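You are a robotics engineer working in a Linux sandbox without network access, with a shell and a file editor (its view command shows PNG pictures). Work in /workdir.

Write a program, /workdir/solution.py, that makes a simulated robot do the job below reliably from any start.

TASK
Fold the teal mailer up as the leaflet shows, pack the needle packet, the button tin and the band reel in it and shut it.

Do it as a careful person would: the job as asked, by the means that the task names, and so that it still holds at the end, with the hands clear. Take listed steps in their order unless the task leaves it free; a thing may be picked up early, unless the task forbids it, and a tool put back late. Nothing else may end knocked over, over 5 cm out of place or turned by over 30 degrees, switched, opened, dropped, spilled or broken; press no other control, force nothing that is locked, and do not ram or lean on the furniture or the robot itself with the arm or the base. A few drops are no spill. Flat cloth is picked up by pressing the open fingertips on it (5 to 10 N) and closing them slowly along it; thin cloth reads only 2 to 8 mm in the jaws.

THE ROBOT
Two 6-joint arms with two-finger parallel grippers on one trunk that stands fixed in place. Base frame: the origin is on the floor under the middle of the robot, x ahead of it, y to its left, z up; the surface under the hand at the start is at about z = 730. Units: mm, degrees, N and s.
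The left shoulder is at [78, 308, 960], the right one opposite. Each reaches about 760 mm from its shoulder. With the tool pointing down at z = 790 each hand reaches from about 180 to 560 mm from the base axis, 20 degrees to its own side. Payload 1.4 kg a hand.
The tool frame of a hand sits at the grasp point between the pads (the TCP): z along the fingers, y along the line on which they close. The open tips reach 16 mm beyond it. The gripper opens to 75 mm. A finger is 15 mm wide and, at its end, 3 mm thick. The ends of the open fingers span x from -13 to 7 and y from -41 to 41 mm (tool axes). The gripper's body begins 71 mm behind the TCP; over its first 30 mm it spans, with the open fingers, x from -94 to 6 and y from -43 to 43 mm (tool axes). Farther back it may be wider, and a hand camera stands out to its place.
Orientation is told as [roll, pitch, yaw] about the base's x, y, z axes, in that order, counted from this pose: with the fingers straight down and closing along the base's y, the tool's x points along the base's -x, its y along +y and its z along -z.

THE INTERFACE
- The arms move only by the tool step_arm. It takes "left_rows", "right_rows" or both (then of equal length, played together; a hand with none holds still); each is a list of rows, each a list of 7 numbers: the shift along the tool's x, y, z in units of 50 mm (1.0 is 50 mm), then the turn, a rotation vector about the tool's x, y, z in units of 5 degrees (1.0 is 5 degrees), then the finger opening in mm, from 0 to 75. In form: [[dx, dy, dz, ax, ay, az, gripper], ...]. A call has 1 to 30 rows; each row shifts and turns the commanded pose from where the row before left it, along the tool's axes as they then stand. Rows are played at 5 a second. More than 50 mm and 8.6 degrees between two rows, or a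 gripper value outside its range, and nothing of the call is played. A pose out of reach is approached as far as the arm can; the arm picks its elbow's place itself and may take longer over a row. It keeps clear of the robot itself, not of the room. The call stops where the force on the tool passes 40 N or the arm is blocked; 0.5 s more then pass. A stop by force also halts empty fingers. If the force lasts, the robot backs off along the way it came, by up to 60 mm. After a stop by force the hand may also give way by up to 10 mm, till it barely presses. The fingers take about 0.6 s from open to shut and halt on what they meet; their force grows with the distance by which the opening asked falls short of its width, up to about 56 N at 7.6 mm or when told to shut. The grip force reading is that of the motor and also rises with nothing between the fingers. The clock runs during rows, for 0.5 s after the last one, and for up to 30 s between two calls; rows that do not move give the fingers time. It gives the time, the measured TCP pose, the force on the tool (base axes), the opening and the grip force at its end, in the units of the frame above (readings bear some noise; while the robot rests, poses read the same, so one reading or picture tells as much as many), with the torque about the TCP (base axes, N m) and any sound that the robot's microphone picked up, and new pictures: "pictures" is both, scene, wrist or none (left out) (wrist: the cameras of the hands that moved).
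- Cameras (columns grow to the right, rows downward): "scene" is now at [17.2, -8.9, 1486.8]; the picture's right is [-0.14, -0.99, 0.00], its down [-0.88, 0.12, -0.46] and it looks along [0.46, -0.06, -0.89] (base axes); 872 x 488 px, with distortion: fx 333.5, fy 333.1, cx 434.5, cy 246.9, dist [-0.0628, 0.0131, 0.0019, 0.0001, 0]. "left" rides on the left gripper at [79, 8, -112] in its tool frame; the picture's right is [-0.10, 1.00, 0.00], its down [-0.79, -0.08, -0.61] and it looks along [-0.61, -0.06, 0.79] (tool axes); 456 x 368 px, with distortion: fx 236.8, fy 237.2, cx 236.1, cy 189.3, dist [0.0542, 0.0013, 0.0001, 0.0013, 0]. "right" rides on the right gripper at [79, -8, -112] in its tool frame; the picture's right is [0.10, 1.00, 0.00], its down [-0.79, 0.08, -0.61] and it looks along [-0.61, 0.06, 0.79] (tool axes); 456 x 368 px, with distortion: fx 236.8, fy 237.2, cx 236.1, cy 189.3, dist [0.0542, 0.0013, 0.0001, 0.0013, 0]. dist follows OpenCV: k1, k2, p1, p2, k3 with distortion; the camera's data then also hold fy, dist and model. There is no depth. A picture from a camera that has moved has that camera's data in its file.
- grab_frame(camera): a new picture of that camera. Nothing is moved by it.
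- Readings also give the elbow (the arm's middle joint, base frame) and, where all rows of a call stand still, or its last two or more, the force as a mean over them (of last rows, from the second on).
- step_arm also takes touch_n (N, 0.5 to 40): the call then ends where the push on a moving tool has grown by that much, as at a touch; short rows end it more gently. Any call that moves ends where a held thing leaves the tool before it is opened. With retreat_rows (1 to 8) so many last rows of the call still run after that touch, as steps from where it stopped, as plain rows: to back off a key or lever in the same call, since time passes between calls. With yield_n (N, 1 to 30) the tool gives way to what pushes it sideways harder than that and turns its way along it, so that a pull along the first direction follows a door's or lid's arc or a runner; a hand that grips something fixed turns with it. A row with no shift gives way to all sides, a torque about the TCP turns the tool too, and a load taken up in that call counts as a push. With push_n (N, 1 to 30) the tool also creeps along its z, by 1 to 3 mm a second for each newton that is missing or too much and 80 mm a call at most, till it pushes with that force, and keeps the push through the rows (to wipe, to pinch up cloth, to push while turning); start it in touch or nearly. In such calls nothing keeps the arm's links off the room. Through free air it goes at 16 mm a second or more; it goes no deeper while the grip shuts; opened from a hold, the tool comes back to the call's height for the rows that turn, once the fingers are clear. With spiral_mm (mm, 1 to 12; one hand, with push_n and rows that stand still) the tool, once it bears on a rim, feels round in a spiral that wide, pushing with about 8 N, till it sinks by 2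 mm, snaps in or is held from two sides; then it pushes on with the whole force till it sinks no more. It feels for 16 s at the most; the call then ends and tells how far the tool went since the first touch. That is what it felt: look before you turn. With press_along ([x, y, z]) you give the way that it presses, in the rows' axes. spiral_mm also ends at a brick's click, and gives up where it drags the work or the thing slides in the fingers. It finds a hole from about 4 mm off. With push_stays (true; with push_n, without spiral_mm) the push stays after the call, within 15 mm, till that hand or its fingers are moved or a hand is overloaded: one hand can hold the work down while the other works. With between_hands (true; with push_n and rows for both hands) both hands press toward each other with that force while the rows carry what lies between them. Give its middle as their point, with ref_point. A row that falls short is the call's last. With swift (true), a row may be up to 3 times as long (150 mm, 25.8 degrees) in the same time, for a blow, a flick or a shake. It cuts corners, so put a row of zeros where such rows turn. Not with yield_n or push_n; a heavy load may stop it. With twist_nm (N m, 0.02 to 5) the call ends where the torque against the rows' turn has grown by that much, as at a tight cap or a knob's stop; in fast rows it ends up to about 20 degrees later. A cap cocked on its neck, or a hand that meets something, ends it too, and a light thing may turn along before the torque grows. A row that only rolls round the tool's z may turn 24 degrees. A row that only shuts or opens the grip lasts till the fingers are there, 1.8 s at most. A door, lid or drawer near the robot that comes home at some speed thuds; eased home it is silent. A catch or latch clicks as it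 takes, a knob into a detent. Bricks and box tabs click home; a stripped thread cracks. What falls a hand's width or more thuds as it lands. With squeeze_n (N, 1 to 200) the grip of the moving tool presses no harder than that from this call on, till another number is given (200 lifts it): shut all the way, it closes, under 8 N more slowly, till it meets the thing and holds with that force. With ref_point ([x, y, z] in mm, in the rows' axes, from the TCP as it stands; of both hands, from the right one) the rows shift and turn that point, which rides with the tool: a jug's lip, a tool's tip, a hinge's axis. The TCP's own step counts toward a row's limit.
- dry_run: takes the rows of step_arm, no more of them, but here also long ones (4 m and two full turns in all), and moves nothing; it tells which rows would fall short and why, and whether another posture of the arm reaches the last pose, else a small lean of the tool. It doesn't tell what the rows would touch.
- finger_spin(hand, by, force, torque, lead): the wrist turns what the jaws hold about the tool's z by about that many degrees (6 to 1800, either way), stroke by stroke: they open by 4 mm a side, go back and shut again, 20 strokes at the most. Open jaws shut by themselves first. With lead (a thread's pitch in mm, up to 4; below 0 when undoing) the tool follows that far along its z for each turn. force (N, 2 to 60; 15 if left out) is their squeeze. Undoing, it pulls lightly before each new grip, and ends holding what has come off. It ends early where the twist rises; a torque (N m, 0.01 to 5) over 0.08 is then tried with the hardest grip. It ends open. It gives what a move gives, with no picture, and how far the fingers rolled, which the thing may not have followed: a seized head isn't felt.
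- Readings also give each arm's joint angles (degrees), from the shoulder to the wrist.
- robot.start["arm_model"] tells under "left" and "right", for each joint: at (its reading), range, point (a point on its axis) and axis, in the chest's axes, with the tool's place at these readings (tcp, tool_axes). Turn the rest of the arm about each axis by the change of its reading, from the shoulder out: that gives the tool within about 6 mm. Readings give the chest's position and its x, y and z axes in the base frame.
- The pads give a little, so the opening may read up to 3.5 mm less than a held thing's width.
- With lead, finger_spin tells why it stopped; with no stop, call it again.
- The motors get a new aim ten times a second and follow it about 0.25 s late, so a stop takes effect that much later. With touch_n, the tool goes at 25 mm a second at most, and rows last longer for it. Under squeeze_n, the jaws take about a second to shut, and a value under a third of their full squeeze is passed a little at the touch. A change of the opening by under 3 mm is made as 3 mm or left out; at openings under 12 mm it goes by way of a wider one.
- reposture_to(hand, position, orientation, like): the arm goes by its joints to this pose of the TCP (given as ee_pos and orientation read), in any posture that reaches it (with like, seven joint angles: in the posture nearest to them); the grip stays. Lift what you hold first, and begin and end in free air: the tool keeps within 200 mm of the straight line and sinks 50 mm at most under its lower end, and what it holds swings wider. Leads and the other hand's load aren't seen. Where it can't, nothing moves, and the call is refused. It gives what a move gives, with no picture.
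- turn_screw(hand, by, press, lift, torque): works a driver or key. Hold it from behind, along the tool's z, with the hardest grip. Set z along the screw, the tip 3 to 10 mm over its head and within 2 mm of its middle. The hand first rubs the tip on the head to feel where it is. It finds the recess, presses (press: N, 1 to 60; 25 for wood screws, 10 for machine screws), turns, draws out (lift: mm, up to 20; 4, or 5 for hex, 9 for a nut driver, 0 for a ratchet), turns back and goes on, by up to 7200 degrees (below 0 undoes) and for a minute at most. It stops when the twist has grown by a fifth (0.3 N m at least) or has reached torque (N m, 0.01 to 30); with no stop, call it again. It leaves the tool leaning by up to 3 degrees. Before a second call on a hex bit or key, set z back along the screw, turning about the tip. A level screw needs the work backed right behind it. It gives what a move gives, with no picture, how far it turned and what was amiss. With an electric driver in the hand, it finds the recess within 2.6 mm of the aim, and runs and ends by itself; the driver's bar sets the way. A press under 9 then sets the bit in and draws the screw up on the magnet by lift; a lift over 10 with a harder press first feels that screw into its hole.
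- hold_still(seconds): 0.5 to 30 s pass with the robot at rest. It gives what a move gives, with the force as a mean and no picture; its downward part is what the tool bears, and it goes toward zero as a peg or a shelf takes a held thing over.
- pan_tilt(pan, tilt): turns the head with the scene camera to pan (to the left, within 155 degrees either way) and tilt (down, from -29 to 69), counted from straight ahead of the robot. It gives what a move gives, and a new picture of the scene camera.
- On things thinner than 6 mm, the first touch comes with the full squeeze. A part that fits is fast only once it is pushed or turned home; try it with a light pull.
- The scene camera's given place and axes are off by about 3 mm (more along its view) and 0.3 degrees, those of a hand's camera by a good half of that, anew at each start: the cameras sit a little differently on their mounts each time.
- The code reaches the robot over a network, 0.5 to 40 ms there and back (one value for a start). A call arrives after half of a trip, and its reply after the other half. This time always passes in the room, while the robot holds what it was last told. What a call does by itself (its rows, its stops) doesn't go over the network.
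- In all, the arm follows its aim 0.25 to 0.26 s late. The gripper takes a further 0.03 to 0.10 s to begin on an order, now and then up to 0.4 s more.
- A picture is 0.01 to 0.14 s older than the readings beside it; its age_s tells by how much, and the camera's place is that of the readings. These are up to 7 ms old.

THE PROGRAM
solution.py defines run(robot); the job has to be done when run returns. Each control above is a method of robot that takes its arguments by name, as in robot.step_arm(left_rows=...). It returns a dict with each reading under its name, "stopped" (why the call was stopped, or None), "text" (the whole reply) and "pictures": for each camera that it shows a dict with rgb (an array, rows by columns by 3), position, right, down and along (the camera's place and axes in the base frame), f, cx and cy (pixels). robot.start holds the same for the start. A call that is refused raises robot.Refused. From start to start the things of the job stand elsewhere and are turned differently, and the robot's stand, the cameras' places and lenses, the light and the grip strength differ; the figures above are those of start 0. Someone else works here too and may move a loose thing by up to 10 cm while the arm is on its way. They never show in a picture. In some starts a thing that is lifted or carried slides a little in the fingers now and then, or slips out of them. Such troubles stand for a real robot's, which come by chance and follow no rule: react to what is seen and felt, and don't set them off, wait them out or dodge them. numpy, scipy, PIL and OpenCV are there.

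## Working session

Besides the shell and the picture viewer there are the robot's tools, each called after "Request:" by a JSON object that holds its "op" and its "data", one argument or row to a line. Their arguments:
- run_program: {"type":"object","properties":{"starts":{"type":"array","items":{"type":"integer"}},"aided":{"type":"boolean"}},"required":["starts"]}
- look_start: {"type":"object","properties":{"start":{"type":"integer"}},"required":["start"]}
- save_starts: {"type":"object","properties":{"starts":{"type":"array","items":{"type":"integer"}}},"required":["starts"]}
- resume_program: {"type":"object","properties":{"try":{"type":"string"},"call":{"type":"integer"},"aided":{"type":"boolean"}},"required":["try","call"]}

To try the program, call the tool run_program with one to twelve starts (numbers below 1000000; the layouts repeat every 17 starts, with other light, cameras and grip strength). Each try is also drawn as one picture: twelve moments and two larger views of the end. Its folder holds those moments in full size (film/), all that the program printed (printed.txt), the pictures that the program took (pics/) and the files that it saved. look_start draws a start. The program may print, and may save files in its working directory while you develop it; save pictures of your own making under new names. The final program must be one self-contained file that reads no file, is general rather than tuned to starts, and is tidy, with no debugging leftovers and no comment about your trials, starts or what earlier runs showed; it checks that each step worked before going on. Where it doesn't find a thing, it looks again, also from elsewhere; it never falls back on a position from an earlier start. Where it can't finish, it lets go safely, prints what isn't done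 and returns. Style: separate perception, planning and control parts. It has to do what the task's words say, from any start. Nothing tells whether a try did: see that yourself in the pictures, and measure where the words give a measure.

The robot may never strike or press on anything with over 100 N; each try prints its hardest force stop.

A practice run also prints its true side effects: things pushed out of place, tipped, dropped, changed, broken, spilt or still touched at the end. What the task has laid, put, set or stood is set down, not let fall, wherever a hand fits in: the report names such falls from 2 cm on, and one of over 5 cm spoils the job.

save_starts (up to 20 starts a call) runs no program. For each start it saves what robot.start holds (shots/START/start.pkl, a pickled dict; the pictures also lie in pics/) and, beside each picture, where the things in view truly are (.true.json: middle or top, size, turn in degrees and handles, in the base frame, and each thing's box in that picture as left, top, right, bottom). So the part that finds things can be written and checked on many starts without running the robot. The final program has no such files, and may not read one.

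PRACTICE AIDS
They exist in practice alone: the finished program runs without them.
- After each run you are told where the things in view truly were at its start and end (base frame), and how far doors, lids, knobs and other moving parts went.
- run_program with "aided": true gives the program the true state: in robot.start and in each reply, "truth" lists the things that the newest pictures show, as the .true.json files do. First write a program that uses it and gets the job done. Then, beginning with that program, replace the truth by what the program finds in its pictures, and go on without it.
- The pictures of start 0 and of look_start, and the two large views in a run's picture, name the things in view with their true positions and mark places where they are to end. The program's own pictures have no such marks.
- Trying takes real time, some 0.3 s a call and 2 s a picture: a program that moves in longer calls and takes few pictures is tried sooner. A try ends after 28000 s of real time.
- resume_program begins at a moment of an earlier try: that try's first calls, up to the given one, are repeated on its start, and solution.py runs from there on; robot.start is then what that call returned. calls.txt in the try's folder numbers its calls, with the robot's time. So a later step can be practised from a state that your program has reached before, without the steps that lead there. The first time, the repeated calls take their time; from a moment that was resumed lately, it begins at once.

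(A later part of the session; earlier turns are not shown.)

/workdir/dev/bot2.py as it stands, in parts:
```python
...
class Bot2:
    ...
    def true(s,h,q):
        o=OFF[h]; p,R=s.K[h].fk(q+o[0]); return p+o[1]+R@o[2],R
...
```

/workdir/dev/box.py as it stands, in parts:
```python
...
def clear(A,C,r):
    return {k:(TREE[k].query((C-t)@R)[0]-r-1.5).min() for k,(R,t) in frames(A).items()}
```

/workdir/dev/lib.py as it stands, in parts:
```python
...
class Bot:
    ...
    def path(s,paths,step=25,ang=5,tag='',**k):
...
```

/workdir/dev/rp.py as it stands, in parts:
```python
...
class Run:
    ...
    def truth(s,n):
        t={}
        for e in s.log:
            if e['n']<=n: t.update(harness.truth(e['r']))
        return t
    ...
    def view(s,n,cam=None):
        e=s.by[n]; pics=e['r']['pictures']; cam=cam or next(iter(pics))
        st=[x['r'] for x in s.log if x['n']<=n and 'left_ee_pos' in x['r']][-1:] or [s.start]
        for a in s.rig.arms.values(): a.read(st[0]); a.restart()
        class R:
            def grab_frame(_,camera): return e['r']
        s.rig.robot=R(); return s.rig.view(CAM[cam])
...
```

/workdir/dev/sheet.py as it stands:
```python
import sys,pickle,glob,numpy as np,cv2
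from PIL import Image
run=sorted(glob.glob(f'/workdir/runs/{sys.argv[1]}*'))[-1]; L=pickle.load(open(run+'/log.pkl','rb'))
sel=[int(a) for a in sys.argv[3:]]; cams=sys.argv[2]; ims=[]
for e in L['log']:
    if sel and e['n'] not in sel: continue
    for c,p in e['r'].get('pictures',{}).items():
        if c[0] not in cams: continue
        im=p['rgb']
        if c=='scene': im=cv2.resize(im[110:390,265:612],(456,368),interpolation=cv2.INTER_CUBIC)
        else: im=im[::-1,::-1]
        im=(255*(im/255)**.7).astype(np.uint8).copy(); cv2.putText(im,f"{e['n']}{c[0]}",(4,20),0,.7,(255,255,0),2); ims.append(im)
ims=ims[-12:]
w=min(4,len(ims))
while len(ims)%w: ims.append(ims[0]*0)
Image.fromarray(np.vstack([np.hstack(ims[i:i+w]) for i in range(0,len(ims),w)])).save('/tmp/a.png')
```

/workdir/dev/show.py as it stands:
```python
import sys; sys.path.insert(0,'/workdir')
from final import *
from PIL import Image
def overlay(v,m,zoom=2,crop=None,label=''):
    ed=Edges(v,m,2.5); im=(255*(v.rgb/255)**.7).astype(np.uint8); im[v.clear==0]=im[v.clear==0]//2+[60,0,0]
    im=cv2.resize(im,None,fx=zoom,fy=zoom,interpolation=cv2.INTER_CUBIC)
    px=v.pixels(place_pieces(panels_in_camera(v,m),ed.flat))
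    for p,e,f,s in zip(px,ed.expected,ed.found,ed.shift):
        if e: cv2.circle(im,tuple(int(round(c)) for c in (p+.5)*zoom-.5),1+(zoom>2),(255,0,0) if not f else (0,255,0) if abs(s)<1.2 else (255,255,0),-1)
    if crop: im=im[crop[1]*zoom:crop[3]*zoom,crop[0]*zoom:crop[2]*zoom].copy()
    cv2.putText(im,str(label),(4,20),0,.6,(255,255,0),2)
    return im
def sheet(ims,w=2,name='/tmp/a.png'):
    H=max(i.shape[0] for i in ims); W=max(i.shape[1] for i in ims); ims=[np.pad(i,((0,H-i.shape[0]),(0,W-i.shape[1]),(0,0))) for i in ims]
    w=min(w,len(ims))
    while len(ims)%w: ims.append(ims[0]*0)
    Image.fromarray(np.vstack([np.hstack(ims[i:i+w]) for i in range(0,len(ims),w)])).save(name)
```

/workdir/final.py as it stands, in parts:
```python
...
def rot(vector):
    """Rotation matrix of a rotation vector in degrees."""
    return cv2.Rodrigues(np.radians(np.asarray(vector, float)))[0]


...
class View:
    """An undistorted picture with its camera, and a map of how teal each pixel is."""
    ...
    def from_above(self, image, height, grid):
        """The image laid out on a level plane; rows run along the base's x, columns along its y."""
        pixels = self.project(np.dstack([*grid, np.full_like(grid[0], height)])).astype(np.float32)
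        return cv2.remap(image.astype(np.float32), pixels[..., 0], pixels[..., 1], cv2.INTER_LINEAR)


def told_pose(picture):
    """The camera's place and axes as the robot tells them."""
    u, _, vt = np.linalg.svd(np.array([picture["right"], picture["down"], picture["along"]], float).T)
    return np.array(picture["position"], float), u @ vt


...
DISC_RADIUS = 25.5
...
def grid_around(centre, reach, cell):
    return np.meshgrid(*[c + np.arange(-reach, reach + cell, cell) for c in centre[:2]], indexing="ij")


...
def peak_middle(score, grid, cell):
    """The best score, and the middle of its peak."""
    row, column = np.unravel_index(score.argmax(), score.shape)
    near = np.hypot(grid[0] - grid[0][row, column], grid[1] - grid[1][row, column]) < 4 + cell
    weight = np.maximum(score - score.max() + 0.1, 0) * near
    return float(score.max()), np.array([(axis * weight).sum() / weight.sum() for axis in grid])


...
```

View /workdir/runs/068_start9/film.png

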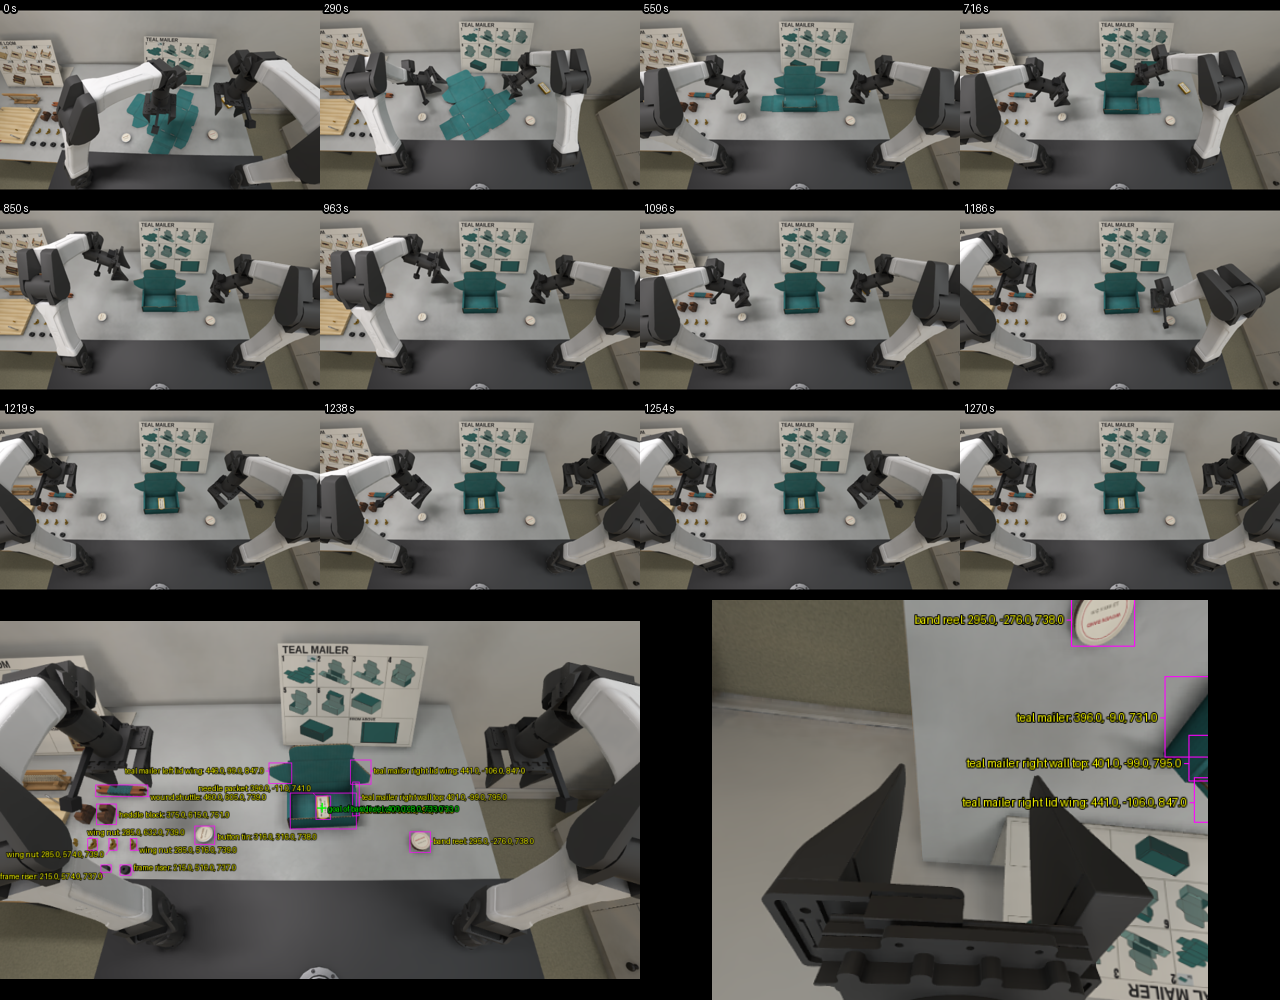

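```bash
cd /workdir; python3 dev/rp.py 068_start5 42 64; python3 dev/rp.py 068_start3 455 482;  python3 dev/sheet.py 068_start5 srl 44 46 49 50 62 63
```

```text
42 look:1214  scene
43 go_home:1239 l [-386.8  100.5  230.1] e[ 0.5 -1.   0.1] F[-0.   0.1  0.1] o75 | r [ 341.1 -231.4  231.3] e[ 0.9 -0.1  1.3] F[ 0.2  0.4 -1.7] o75
44 look:1214  scene
45 go_home:1239 l [-386.9  100.2  230.1] e[ 0.4 -1.1  0.1] F[-0.   0.1  0.1] o75 | r [ 341.2 -231.3  231.6] e[ 0.9 -0.1  1.6] F[ 0.3  0.4 -2. ] o75
46 find_things:1914  scene
47 pick_up:1763 l [-236.9  116.6  107.3] e[ 2.2 -2.7 -2.7] F[-0.3 -0.1  1.6] o75
48 pick_up:1764 l [-238.2  115.7   54.9] e[ 0.9 -3.6 -0.1] F[-0.1  0.2  0.4] o75
49 seek:1752  left
50 seek:1752  scene
51 withdraw:2069 l [-238.2  115.6   54.9] e[ 0.9 -3.6 -0. ] F[-0.1  0.2  0.5] o75 | r [ 341.  -231.6  231. ] e[ 0.7 -0.5  1. ] F[ 0.1  0.4 -1.2] o75
52 withdraw:2070 l [-238.2  115.    53.7] e[ 0.9 -4.2 -1.2] F[-0.2  0.1  1.2] o75 | r [ 341.2 -231.2  230.8] e[ 0.9 -0.   0.8] F[ 0.1  0.3 -1. ] o75
53 withdraw:2076 l [-244.2  107.6  143.7] e[ 0.8 -0.9 -0.2] F[ 0.1  0.2 -0.6] o75
54 withdraw:2076 r [ 340.8 -231.9  230.8] e[ 0.6 -0.7  0.8] F[ 0.1  0.3 -0.9] o75
55 go_home:1239 l [-386.2  103.   229.8] e[ 1.2  1.7 -0.2] F[-0.1 -0.1 -0.4] o75 | r [ 340.8 -231.9  230.7] e[ 0.5 -0.8  0.7] F[ 0.   0.3 -0.8] o75
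56 go_home:1239 l [-386.2  103.   229.8] e[ 1.1  1.7 -0.2] F[-0.  -0.1 -0.3] o75 | r [ 340.8 -231.9  230.7] e[ 0.5 -0.8  0.7] F[ 0.   0.3 -0.8] o75
57 look:1214  scene
58 go_home:1239 l [-386.2  103.3  229.8] e[ 1.   1.8 -0.2] F[-0.  -0.1 -0.3] o75 | r [ 340.7 -232.1  230.7] e[ 0.5 -0.9  0.7] F[ 0.   0.3 -0.8] o75
59 find_things:1914  scene
60 pick_up:1763 l [-238.8  120.9  108. ] e[ 0.2  1.5 -2. ] F[-0.1 -0.2  0.5] o75
61 pick_up:1764 l [-239.7  118.6   52.5] e[-0.7 -0.9 -2.5] F[ 0.  -0.2  1.2] o75
62 seek:1752  left
63 seek:1752  scene
64 withdraw:2069 l [-239.7  118.5   52.6] e[-0.7 -0.9 -2.4] F[ 0.  -0.2  1.2] o75 | r [ 340.7 -232.1  230.7] e[ 0.5 -0.8  0.7] F[ 0.   0.3 -0.8] o75
455 let_go_of_card:1270 l [-38.8 -53.4  19.7] e[-5.1 -1.8 -6.2] F[0.7 0.1 0.4] o2
456 let_go_of_card:1271 l [-73.  -53.   93.1] e[-4.3  1.6 -2.8] F[ 1.  -0.2  0.1] o36
457 stand_by:1483 l [-253.4  -26.4  135.2] e[-3.4 -1.4  0.3] F[ 0.3 -0.5  2.9] o75 | r [251.1 -24.5 133.3] e[ 1.1  0.5 -1.7] F[-0.4  0.2 -0.8] o75
458 pick_up:1763 
459 pick_up:1763 r [306.8 147.2 109.5] e[-0.6  0.4 -0.5] F[ 0.3  0.3 -0.6] o75
460 pick_up:1764 r [305.8 147.   56.5] e[-1.7  0.1  1.5] F[ 0.4  0.1 -0.2] o75
461 seek:1752  right
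462 pick_up:1772 r [307.9 146.5   6. ] e[-2.1 -0.2 -0. ] F[ 0.4  0.3 -0.6] o75
463 pick_up:1773 r [308.3 145.8   4. ] e[-1.7 -0.8 -2. ] F[ 0.3  0.2 -0.2] o35
464 pick_up:1774 r [309.1 147.5  20.2] e[-0.9  0.8 -1.8] F[ 0.  -0.3  0.6] o35
465 carry:1787 r [309.  147.5  20. ] e[-1.1  0.8 -2. ] F[-0.  -0.3  0.6] o35
466 carry:1788 r [190.3 -25.4  21.6] e[ 0.3 -0.3 -0.4] F[-0.1  0.2 -0.3] o35
467 look:1214  scene
468 pack:1830 r [  1.3 -10.4  85.5] e[ 1.2 -0.3 -0.6] F[ 0.2 -0.3  1. ] o35
469 pack:1832 r [-1.3 -6.4 55.6] e[-1.4 -1.2  0.7] F[0.1 0.4 0.1] o35
470 pack:1834 r [-1.1 -0.3 10.3] e[-1.2 -2.3 -0.7] F[0.1 0.3 0.1] o35
471 pack:1835 r [-0.1  0.5  8.1] e[-0.2 -1.5  0.1] F[-0.1  0.5 -0.5] o35
472 pack:1836 r [188.6 -24.8 125.7] e[-1.5  0.3  0.7] F[ 0.3 -0.1  0.1] o43
473 go_home:1239 l [-399.3  -69.3  236.4] e[ 0.5 -1.2  6.4] F[ 0.2  0.7 -4.3] o75 | r [399.8 -70.6 226.4] e[-0.4 -0.1 -3.6] F[-0.1 -0.3  2.1] o75
474 find_things:1914  scene
475 find_things:1917 l [-311.   -81.5  148.1] e[-1.1 -3.  -1.9] F[ 0.8  0.1 -0.1] o75
476 find_things:1918  left
477 find_things:1918  scene
478 go_home:1239 l [-400.   -69.9  236.7] e[-0.2 -1.7  6.7] F[ 0.4  0.7 -3.9] o75
479 find_things:1917 l [-310.6   18.9  149.4] e[-1.  -2.6 -0.6] F[0.8 0.2 0.2] o75
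480 find_things:1918  left
481 find_things:1918  scene
482 go_home:1239 l [-400.6  -69.4  234.9] e[-0.8 -1.2  4.9] F[ 0.5  0.7 -3.9] o75
```

View /tmp/a.png

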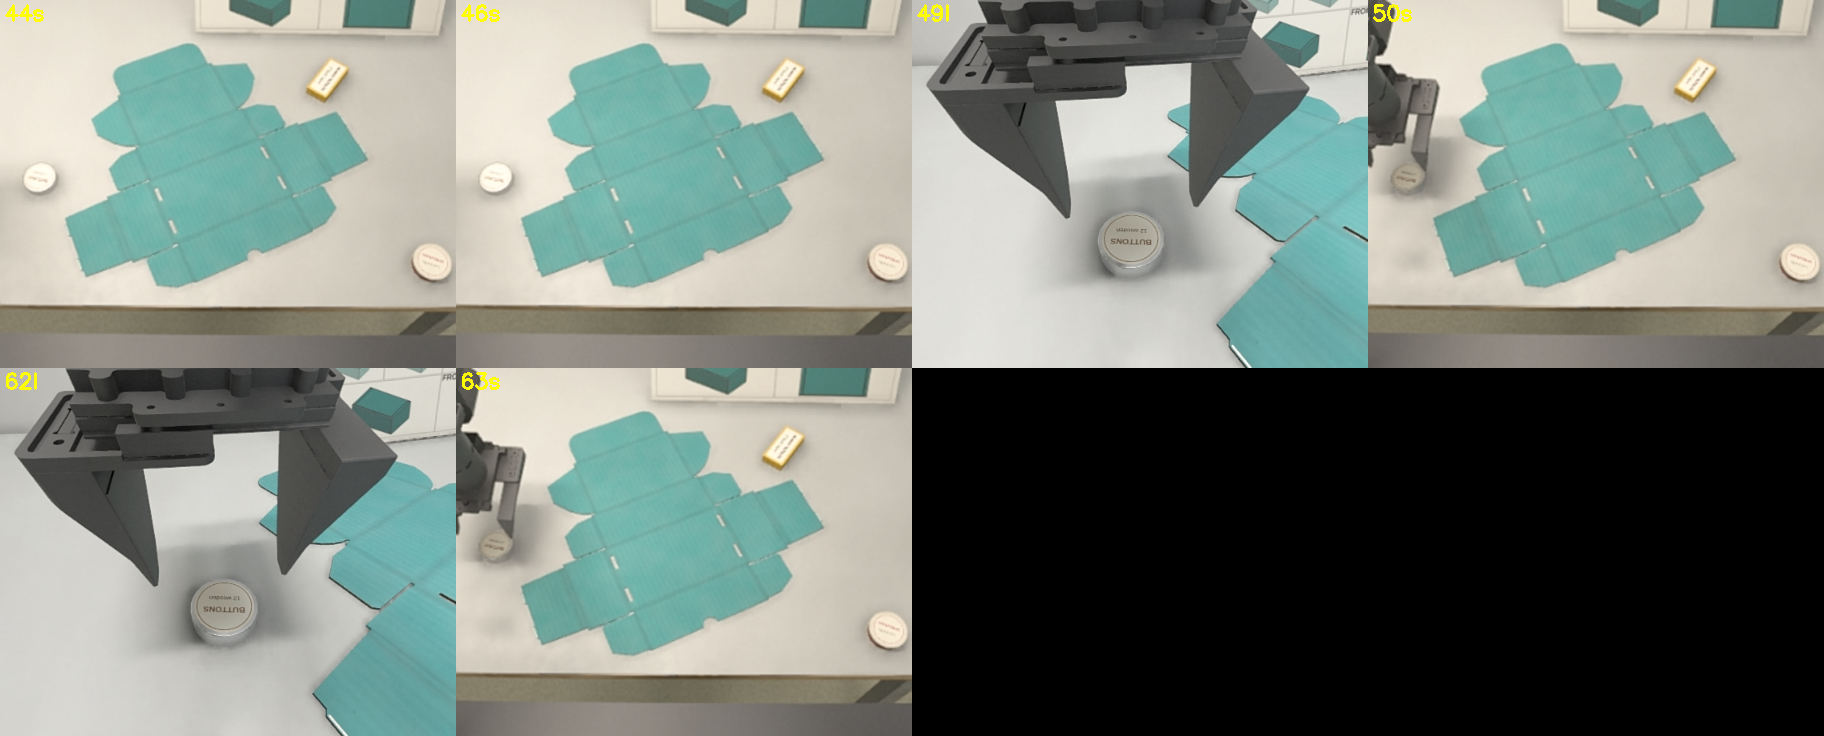

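```bash
cd /workdir; cat > /tmp/r3.py <<'E'
import sys; sys.path.insert(0,'/workdir/dev')
from rp import *
ims=[]
for name,ns in [('068_start5',[49,50]),('068_start3',[474,476,477,480]),('068_start9',[616,618])]:
    r=Run(name)
    for n in ns:
        if not r.by[n]['r'].get('pictures'): print(n,'nopic'); continue
        v=r.view(n); T=r.truth(n); t=T['button tin' if name[-1]=='5' else 'needle packet'][0]
        grid=grid_around(t,60,0.5); rgb=v.from_above(v.rgb,t[2]+8,grid); cl=v.from_above(v.clear,t[2]+8,grid)
        im=(255*(rgb/255)**.7).astype(np.uint8); im[cl<.5]//=2
        ims.append(cv2.resize(im[::-1,::-1].copy(),None,fx=1.6,fy=1.6))
        c=120; print(name,n,rgb[c,c],rgb[c,c+31],rgb[c,c-31],rgb[c+70,c],rgb[c-70,c],rgb[c,c+60])
sheet(ims,4)
E
python3 /tmp/r3.py; cat dev/t2.py
```

```text
068_start5 49 [127.3 119.3 104. ] [139.3 134.2 118. ] [145.5 142.  126.2] [125.  125.8 121.7] [157.7 156.6 152.2] [123.4 123.4 116.4]
068_start5 50 [134.  120.8  97.9] [119.5 106.6  84.5] [154.  142.9 119.5] [124.8 120.  109. ] [156.4 148.3 135.1] [152.  144.3 130.4]
068_start3 474 [180.3 182.1 171.6] [165.9 155.8 112.4] [148.1 137.8  97.1] [139.7 133.5 100.5] [134.9 117.3  74.2] [40.6 81.7 83.2]
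068_start3 476 [31.  31.  30.7] [31.9 33.6 31. ] [30.  32.9 30.6] [34.3 34.  32.2] [29.  27.4 25.8] [32.4 32.4 31.3]
068_start3 477 [180.6 184.3 172.5] [165.3 155.2 112.4] [147.4 138.1  95. ] [142.7 135.  103.3] [137.6 118.4  72.9] [42.7 85.2 84.5]
068_start3 480 [0. 0. 0.] [0. 0. 0.] [0. 0. 0.] [0. 0. 0.] [0. 0. 0.] [0. 0. 0.]
068_start9 616 [205.8 201.1 186.2] [205.3 189.2 148.5] [143.8 131.6  83.2] [171.3 157.2 123.2] [159.7 139.7  92. ] [48.2 96.2 97.7]
068_start9 618 [31.7 30.4 28.4] [37.3 35.8 33.9] [31.3 29.6 27.8] [36.8 35.4 34.2] [31.  29.9 27.1] [38.7 37.3 35.6]
import sys,pickle,time,json,glob; sys.path.insert(0,'/workdir/dev')
from show import *
np.set_printoptions(precision=1,suppress=True,linewidth=200)
for st in range(17):
    S=pickle.load(open(f'/workdir/shots/{st}/start.pkl','rb')); pic=S['pictures']['scene']; v=View(pic,*told_pose(pic))
    T=json.load(open(glob.glob(f'/workdir/shots/{st}/**/*scene.true.json',recursive=True)[0])); T=T if isinstance(T,list) else T['things']
    t=time.time(); g=np.meshgrid(np.arange(170.,730,2),np.arange(-580.,520,2),indexing='ij'); D=find_discs(v,g); P=find_packet(v,g); out=[]
    for x in D+[P]*(P is not None):
        c=[y for y in T if y['name'] in(('needle packet',) if x.kind=='packet' else ('button tin','band reel')) and norm(np.array(y['centre'][:2])-x.place[:2])<25]
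        out.append(f"{c[0]['name'][:3]} {x.place[:2]-c[0]['centre'][:2]}"+(f" {wrap(x.yaw-c[0]['yaw'],180):.1f}" if x.kind=='packet' else '') if c else f'FALSE {x.kind} {x.place[:2]}')
    print(st,out,[y['name'][:3] for y in T if y['name'] in('needle packet','button tin','band reel')],round(time.time()-t,1))
```

View /tmp/a.png

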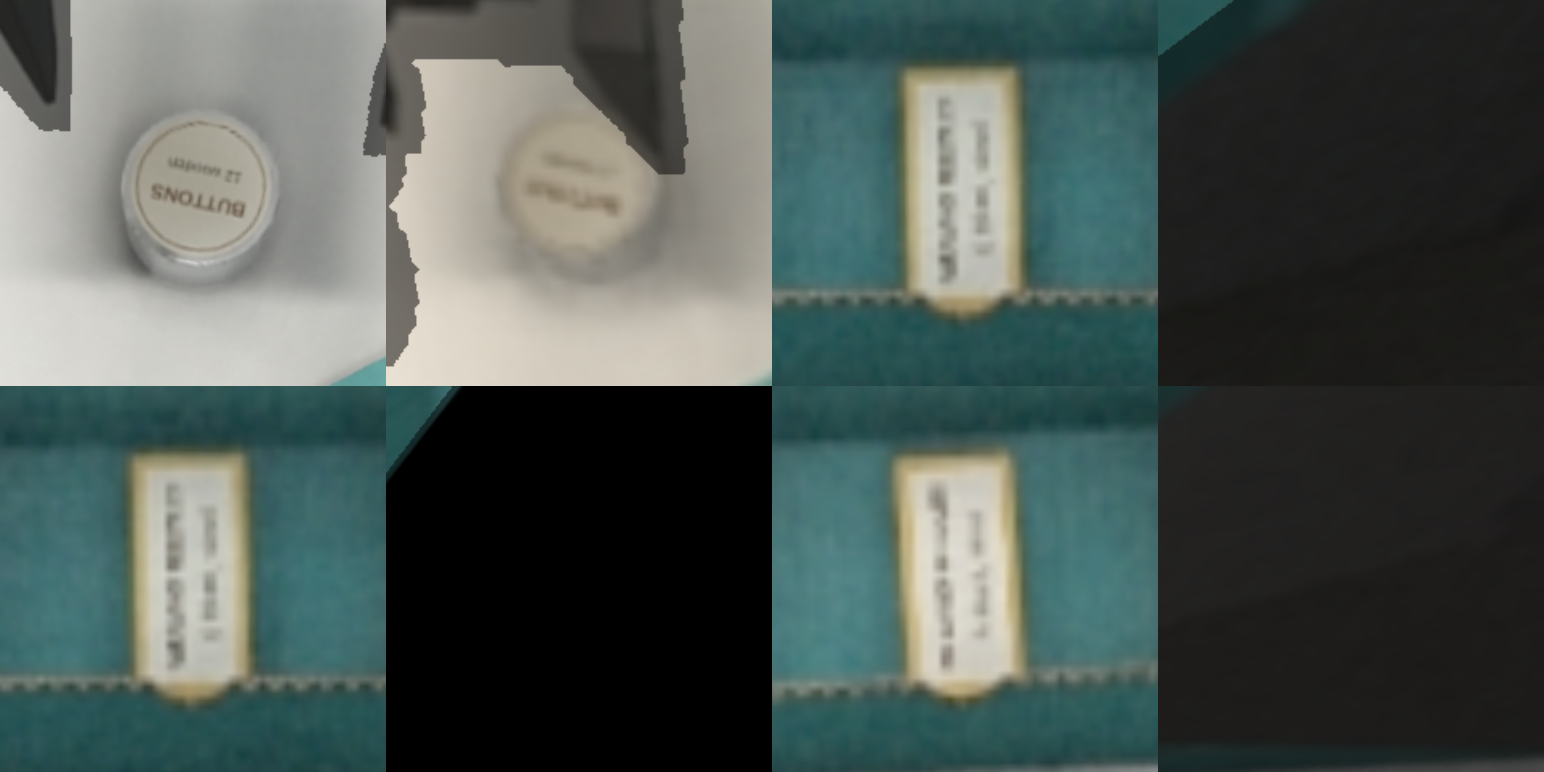

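```bash
cd /workdir; cat > dev/t5.py <<'E'
"""collect views with true disc places -> /tmp/discs.pkl"""
import sys; sys.path.insert(0,'/workdir/dev')
from rp import *
import json
out=[]
for name in sys.argv[1:]:
    r=Run(name)
    for e in r.log:
        if e['r'].get('pictures') and e['call']=='grab_frame' and any(w in e['where'] for w in('seek','find_things')) or (e['call']=='grab_frame' and e['n']%23==0):
            T=r.truth(e['n']); v=r.view(e['n']); v.shot=None
            v.rgb=v.rgb.astype(np.float16); v.teal=v.teal.astype(np.float16)
            out.append((f"{name[:3]}_{name[9:]}#{e['n']}{next(iter(e['r']['pictures']))[0]}",v,{k:T[k] for k in('needle packet','button tin','band reel') if k in T},'seek' in e['where']))
for st in range(17):
    S=pickle.load(open(f'/workdir/shots/{st}/start.pkl','rb')); pic=S['pictures']['scene']; v=View(pic,*told_pose(pic))
    T=json.load(open(glob.glob(f'/workdir/shots/{st}/**/*scene.true.json',recursive=True)[0])); T=T if isinstance(T,list) else T['things']
    v.rgb=v.rgb.astype(np.float16); v.teal=v.teal.astype(np.float16)
    out.append((f'shot{st}',v,{t['name']:(np.array(t['centre']),t['yaw'],0) for t in T if t['name'] in('needle packet','button tin','band reel')},False))
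pickle.dump(out,open('/tmp/discs.pkl','wb')); print(len(out))
E
ls runs | tail -8; python3 dev/t5.py 067_start14 067_start0 067_start2 067_start1 068_start3 068_start5 068_start9; ls -la /tmp/discs.pkl
```

```text
066_start2
067_start0
067_start1
067_start14
067_start2
068_start3
068_start5
068_start9
138
-rw-r--r-- 1 agent agent 403353898 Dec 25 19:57 /tmp/discs.pkl
```

```bash
cd /workdir; cat > /tmp/r4.py <<'E'
import sys,pickle; sys.path.insert(0,'/workdir/dev')
from show import *
np.set_printoptions(precision=2,suppress=True,linewidth=200)
D=pickle.load(open('/tmp/discs.pkl','rb'))
def shifted(layer,by,cell): return cv2.warpAffine(layer, np.float32([[1, 0, -by[1] / cell], [0, 1, -by[0] / cell]]), layer.shape[1::-1])
def ring_score(rgb,clear,cell,R,eps=0.05):
    tot=0
    for a in range(0,360,12):
        n,t=rot(Z*a)[:2,:2].T
        across=np.abs(shifted(rgb,(R-2.5)*n,cell)-shifted(rgb,(R+2.5)*n,cell)).max(2)
        along=np.abs(shifted(rgb,R*n-2.5*t,cell)-shifted(rgb,R*n+2.5*t,cell)).max(2)
        tot=tot+(across-along)/(across+along+eps)*(shifted(clear,(R+2.5)*n,cell)>.9)
    return tot/30
for name,v,T,seek in D:
    v.rgb=v.rgb.astype(np.float32)
    tr=[T[k][0] for k in('button tin','band reel') if k in T]
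    cell=1.25 if name[-1] in 'lr' else 2.
    if name[-1] in 'lr' and not seek: continue
    g=np.meshgrid(np.arange(170.,730,cell),np.arange(-580.,520,cell),indexing='ij')
    rgb=np.log(v.from_above(v.rgb,746,g)+10); clear=v.from_above(v.clear,746,g)
    if cell<2: rgb=cv2.GaussianBlur(rgb,(0,0),.8)
    s=ring_score(rgb,clear,cell,DISC_RADIUS)
    o=[]
    for k in('button tin','band reel'):
        if k not in T: continue
        d=np.hypot(g[0]-T[k][0][0],g[1]-T[k][0][1])
        if (d<30).any() and clear[d<30].mean()>.75:
            sc,p=peak_middle(s*(d<12),g,cell); o.append(f'{k[-3:]} {sc:.2f} {np.round(p-T[k][0][:2],1)} c{clear[d<30].mean():.1f}')
        s[d<40]=0
    sc,p=peak_middle(s,g,cell)
    print(name,' | '.join(o),f'  false {sc:.2f} {p.round()}')
E
time python3 /tmp/r4.py > /tmp/o.txt; awk 'NR%2==0 || /[lr] /' /tmp/o.txt | cut -c1-130
```

```text
067_14#46s tin 0.73 [ 0.  -0.6] c1.0 | eel 0.79 [ 0.2 -1. ] c1.0   false 0.41 [292. 108.]
067_14#49r eel 0.79 [-1.   1.1] c1.0   false 0.35 [ 443. -144.]
067_14#60r eel 0.57 [0.5 1.2] c0.8   false 0.38 [ 386. -281.]
067_14#69s tin 0.73 [ 0.  -0.6] c1.0 | eel 0.82 [ 0.2 -1. ] c1.0   false 0.40 [609. -82.]
067_14#83s tin 0.74 [ 0.  -0.7] c1.0 | eel 0.81 [ 0.2 -1. ] c1.0   false 0.38 [314. 130.]
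067_14#115s tin 0.73 [ 0.  -0.6] c1.0 | eel 0.81 [ 0.3 -1.1] c1.0   false 0.40 [315. 131.]
067_14#207s tin 0.65 [-0.1 -0.9] c1.0   false 0.39 [310. 137.]
067_0#46s tin 0.61 [-0.9 -4.1] c1.0 | eel 0.77 [-0.5  1.9] c1.0   false 0.37 [ 385. -175.]
067_0#48s tin 0.61 [-0.5 -4.2] c1.0 | eel 0.77 [-0.4  2. ] c1.0   false 0.37 [597. -96.]
067_0#51r eel 0.80 [-0.5  2.9] c1.0   false 0.37 [ 383. -189.]
067_0#68s tin 0.62 [-0.2 -4. ] c1.0 | eel 0.78 [-1.7  2. ] c1.0   false 0.40 [316. 126.]
067_0#69s tin 0.62 [-0.5 -4. ] c1.0 | eel 0.77 [-1.8  2.1] c1.0   false 0.39 [314. 124.]
067_0#276s tin 0.58 [-0.7 -4.4] c1.0   false 0.37 [ 514. -117.]
067_2#47s tin 0.56 [-0.9 -4.1] c1.0 | eel 0.78 [-0.4  3. ] c1.0   false 0.39 [584. -39.]
067_2#50s tin 0.53 [ 0.9 -3.6] c1.0 | eel 0.77 [-0.3  2.9] c1.0   false 0.37 [583. -40.]
067_2#54s tin 0.66 [-1.9 -2.5] c1.0 | eel 0.78 [-0.4  2.9] c1.0   false 0.37 [584. -41.]
067_2#58s tin 0.55 [-0.8 -3.7] c1.0 | eel 0.78 [-0.5  2.9] c1.0   false 0.40 [584. -40.]
067_2#65l tin 0.57 [ 0.5 -2. ] c1.0   false 0.28 [573. -16.]
067_2#82s tin 0.65 [ 0.3 -2.5] c1.0 | eel 0.78 [-0.4  3. ] c1.0   false 0.39 [535. 163.]
067_2#85s tin 0.62 [ 0.3 -3. ] c1.0 | eel 0.78 [-0.5  3. ] c1.0   false 0.40 [465. -57.]
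067_2#89s tin 0.58 [-0.6 -3.4] c1.0 | eel 0.77 [-0.2  3. ] c1.0   false 0.40 [580.  74.]
067_2#93s tin 0.46 [-2.1 -6.5] c0.9 | eel 0.79 [-0.4  3. ] c1.0   false 0.36 [ 314. -130.]
067_1#97s tin 0.55 [-0.8  2.5] c1.0 | eel 0.78 [2.7 1. ] c1.0   false 0.41 [ 529. -108.]
067_1#100r eel 0.81 [0.9 3.1] c1.0   false 0.31 [ 403. -210.]
067_1#111l tin 0.69 [-1.6 -0.6] c1.0   false 0.38 [510. 242.]
067_1#122r    false 0.37 [ 410. -202.]
067_1#151s tin 0.55 [0.4 2. ] c1.0 | eel 0.79 [ 2.9 -0.6] c1.0   false 0.38 [573.  85.]
067_1#230s eel 0.79 [ 2.9 -0.4] c1.0   false 0.37 [ 323. -141.]
067_1#414s eel 0.81 [ 2.8 -0.4] c1.0   false 0.40 [518. 118.]
068_3#44s tin 0.48 [ 1.2 -3. ] c1.0 | eel 0.80 [2.5 1.9] c1.0   false 0.41 [564. 248.]
068_3#47r eel 0.79 [1.2 2.4] c1.0   false 0.29 [ 543. -320.]
068_3#70s tin 0.49 [ 1.3 -3.6] c1.0 | eel 0.80 [3.3 3. ] c1.0   false 0.38 [571.  83.]
068_3#115s tin 0.54 [-1.6 -1.5] c1.0 | eel 0.58 [2.4 4.1] c1.0   false 0.36 [ 315. -129.]
068_3#322s eel 0.79 [3.  3.1] c1.0   false 0.32 [ 545. -134.]
068_3#446s tin 0.47 [ 1.6 -3.9] c1.0 | eel 0.78 [2.9 3. ] c1.0   false 0.33 [ 551. -284.]
068_3#461r    false 0.30 [ 553. -277.]
068_3#474s tin 0.49 [ 1.3 -1.8] c1.0 | eel 0.78 [3.  2.7] c1.0   false 0.35 [615.  80.]
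068_3#477s eel 0.79 [3.3 3. ] c1.0   false 0.33 [539. 134.]
068_3#481s tin 0.57 [-1.5 -1.5] c1.0 | eel 0.78 [3.1 3. ] c1.0   false 0.33 [612.  80.]
068_3#485s eel 0.78 [3.2 3.2] c1.0   false 0.35 [ 654. -108.]
068_3#489s tin 0.48 [ 1.8 -3.8] c1.0 | eel 0.80 [2.8 3. ] c1.0   false 0.35 [607.  78.]
068_3#493s tin 0.49 [ 1.6 -3.9] c1.0 | eel 0.80 [3.  2.9] c1.0   false 0.31 [ 653. -107.]
068_3#497s tin 0.48 [ 1.1 -2.6] c1.0 | eel 0.68 [3.1 3.2] c0.9   false 0.34 [614.  79.]
068_3#505s tin 0.48 [ 0.7 -2.1] c1.0 | eel 0.78 [3.2 3. ] c1.0   false 0.37 [608. -76.]
068_3#508s eel 0.82 [3.1 3. ] c1.0   false 0.33 [613.  79.]
068_3#512s tin 0.56 [-1.8 -1.9] c1.0 | eel 0.79 [3.2 3. ] c1.0   false 0.34 [607. -77.]
068_3#516s eel 0.79 [3.3 3. ] c1.0   false 0.36 [612.  80.]
068_3#520s tin 0.50 [ 1.3 -2.8] c1.0 | eel 0.78 [2.9 3. ] c1.0   false 0.36 [607.  76.]
068_3#524s tin 0.50 [ 0.9 -2.6] c1.0 | eel 0.78 [3. 3.] c1.0   false 0.37 [613.  79.]
068_3#528s tin 0.49 [ 1.  -1.8] c1.0 | eel 0.68 [2.8 3.1] c1.0   false 0.35 [613.  79.]
068_5#46s tin 0.54 [ 1.4 -1.1] c1.0 | eel 0.80 [ 1.5 -2.8] c1.0   false 0.37 [277.  72.]
068_5#49l tin 0.52 [ 0.5 -1.5] c1.0   false 0.34 [429. 153.]
068_5#50s tin 0.40 [5.8 0.6] c0.9 | eel 0.80 [ 1.5 -2.8] c1.0   false 0.38 [277.  72.]
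068_5#59s tin 0.55 [ 1.4 -1.1] c1.0 | eel 0.80 [ 1.5 -2.7] c1.0   false 0.37 [277.  71.]
068_5#62l tin 0.58 [ 0.2 -3.5] c1.0   false 0.34 [429. 153.]
068_5#63s tin 0.38 [6.5 1. ] c0.9 | eel 0.79 [ 1.5 -2.8] c1.0   false 0.36 [528. -63.]
068_9#47s tin 0.70 [0.  0.7] c1.0 | eel 0.79 [2.9 1.9] c1.0   false 0.39 [518. -36.]
068_9#50l tin 0.71 [-1.2  0.4] c1.0   false 0.37 [304.  76.]
068_9#79s tin 0.62 [-0.9 -1.4] c1.0 | eel 0.79 [2.9 2.2] c1.0   false 0.36 [540.  -3.]
068_9#368s tin 0.63 [ 0.1 -0.6] c1.0 | eel 0.80 [2.8 2.2] c1.0   false 0.33 [525. 126.]
068_9#437s tin 0.54 [-0.6 -0.8] c1.0 | eel 0.79 [2.8 2. ] c1.0   false 0.38 [619. -75.]
068_9#599s tin 0.59 [-0.8 -1.8] c1.0 | eel 0.80 [2.8 2. ] c1.0   false 0.38 [ 501. -128.]
068_9#603r    false 0.31 [ 482. -410.]
068_9#616s tin 0.64 [-0.6 -0.7] c1.0 | eel 0.78 [3.  2.1] c1.0   false 0.38 [599. -84.]
068_9#619s tin 0.56 [-0.3  0.2] c1.0 | eel 0.78 [2.8 2.2] c1.0   false 0.36 [ 500. -127.]
068_9#623s tin 0.56 [-0.6 -1.4] c1.0 | eel 0.77 [2.9 1.9] c1.0   false 0.37 [ 501. -126.]
068_9#627s tin 0.48 [ 1.1 -0.7] c0.9 | eel 0.78 [2.7 1.9] c1.0   false 0.40 [ 502. -126.]
068_9#631s tin 0.63 [-1.1 -1.6] c1.0 | eel 0.79 [2.8 2.1] c1.0   false 0.43 [ 503. -125.]
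068_9#635s tin 0.63 [-1.  -1.5] c1.0 | eel 0.77 [2.7 2.2] c1.0   false 0.39 [ 501. -125.]
068_9#639s tin 0.62 [-0.7 -1.8] c1.0 | eel 0.79 [2.6 1.9] c1.0   false 0.39 [ 502. -125.]
068_9#647s tin 0.60 [-0.9 -2.2] c1.0 | eel 0.78 [2.8 2.2] c1.0   false 0.40 [ 502. -126.]
068_9#650s tin 0.59 [-0.8  0.1] c1.0 | eel 0.78 [2.8 2.2] c1.0   false 0.38 [ 503. -126.]
068_9#654s tin 0.56 [-0.7 -0.8] c1.0 | eel 0.79 [2.8 2.1] c1.0   false 0.36 [ 657. -228.]
068_9#658s tin 0.47 [-0.1 -1.2] c0.9 | eel 0.78 [2.8 1.9] c1.0   false 0.38 [ 502. -126.]
068_9#662s tin 0.62 [-0.5 -1.6] c1.0 | eel 0.79 [2.5 2.2] c1.0   false 0.39 [598. -82.]
068_9#666s tin 0.64 [-0.6 -0.9] c1.0 | eel 0.79 [2.7 2.2] c1.0   false 0.35 [ 501. -126.]
068_9#670s tin 0.62 [-1.5 -1.4] c1.0 | eel 0.79 [2.4 2. ] c1.0   false 0.41 [ 502. -125.]
shot0 tin 0.64 [0.4 0.3] c1.0 | eel 0.77 [1.  1.1] c1.0   false 0.39 [326. 101.]
shot1 tin 0.58 [3.8 7.2] c1.0 | eel 0.37 [6.2 8.5] c1.0   false 0.43 [407. 207.]
shot2 tin 0.54 [-3.  -5.3] c1.0 | eel 0.78 [-3.1 -0.8] c1.0   false 0.39 [ 267. -160.]
shot3 tin 0.24 [-0.1 -2. ] c1.0 | eel 0.45 [3.  1.8] c1.0   false 0.36 [476. 264.]
shot4 tin 0.65 [-2.  -4.1] c1.0 | eel 0.81 [-1.3 -3. ] c1.0   false 0.40 [573. -49.]
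shot5 tin 0.52 [0.9 0.3] c1.0 | eel 0.78 [-1.9 -3. ] c1.0   false 0.41 [275.  77.]
shot6 tin 0.64 [ 1.  -1.9] c1.0 | eel 0.79 [ 2.3 -0. ] c1.0   false 0.38 [565. -85.]
shot7 tin 0.69 [-5.  -1.8] c1.0 | eel 0.80 [-5.6 -2.9] c1.0   false 0.37 [ 565. -331.]
shot8 tin 0.39 [ 1.2 -0.2] c1.0 | eel 0.80 [3.5 1.4] c1.0   false 0.37 [ 213. -218.]
shot9 tin 0.67 [-1.1  1. ] c1.0 | eel 0.77 [1.8 1. ] c1.0   false 0.42 [525. 139.]
shot10 tin 0.67 [5.6 2.3] c1.0 | eel 0.83 [ 2.7 -2.1] c1.0   false 0.41 [479. 278.]
shot11 tin 0.09 [9.4 2.2] c1.0 | eel 0.79 [2.9 5.2] c1.0   false 0.41 [ 603. -334.]
shot12 tin 0.74 [-7.1  0. ] c1.0 | eel 0.75 [-8.8  0.2] c1.0   false 0.38 [311.  87.]
shot13 tin 0.44 [3.9 0.4] c1.0 | eel 0.79 [4.3 0.7] c1.0   false 0.38 [329.  -6.]
shot14 tin 0.68 [-4.2 -5.3] c1.0 | eel 0.79 [-4.7 -6.1] c1.0   false 0.37 [ 377. -286.]
shot15 tin 0.54 [-4.7 -2.3] c1.0 | eel 0.79 [-0.8  3.2] c1.0   false 0.42 [500. 335.]
shot16 tin 0.58 [-1. -1.] c1.0 | eel 0.77 [-2.2  1.5] c1.0   false 0.43 [ 362. -294.]
real	0m53.178s
user	0m59.063s
sys	0m2.563s
```

```bash
cd /workdir; cat > /tmp/r5.py <<'E'
import sys,pickle; sys.path.insert(0,'/workdir/dev')
from show import *
D=pickle.load(open('/tmp/discs.pkl','rb'))
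ims=[]; ims2=[]
for name,v,T,seek in D:
    for nm,k in [('068_3#44s','button tin'),('068_5#46s','button tin'),('068_5#50s','button tin'),('068_5#49l','button tin'),('067_2#50s','button tin'),('067_2#65l','button tin'),('shot8','button tin'),('shot13','button tin'),('shot12','button tin'),('068_3#44s','band reel'),('068_3#47r','band reel'),('067_14#60r','band reel')]:
        if nm!=name: continue
        g=grid_around(T[k][0],45,.35); rgb=v.from_above(v.rgb.astype(np.float32),746,g)
        im=(255*(rgb/255)**.7).astype(np.uint8)[::-1,::-1].copy(); cv2.putText(im,nm,(4,20),0,.6,(255,255,0),2); ims.append(im)
        c=np.log(rgb[...,0]+10)-np.log(rgb[...,2]+10); c=(128+(c-np.median(c))*600).clip(0,255).astype(np.uint8)[::-1,::-1]; ims2.append(np.dstack([c]*3))
sheet(ims[:6]+ims2[:6]+ims[6:]+ims2[6:],6)
E
python3 /tmp/r5.py
```

```text
(no output)
```

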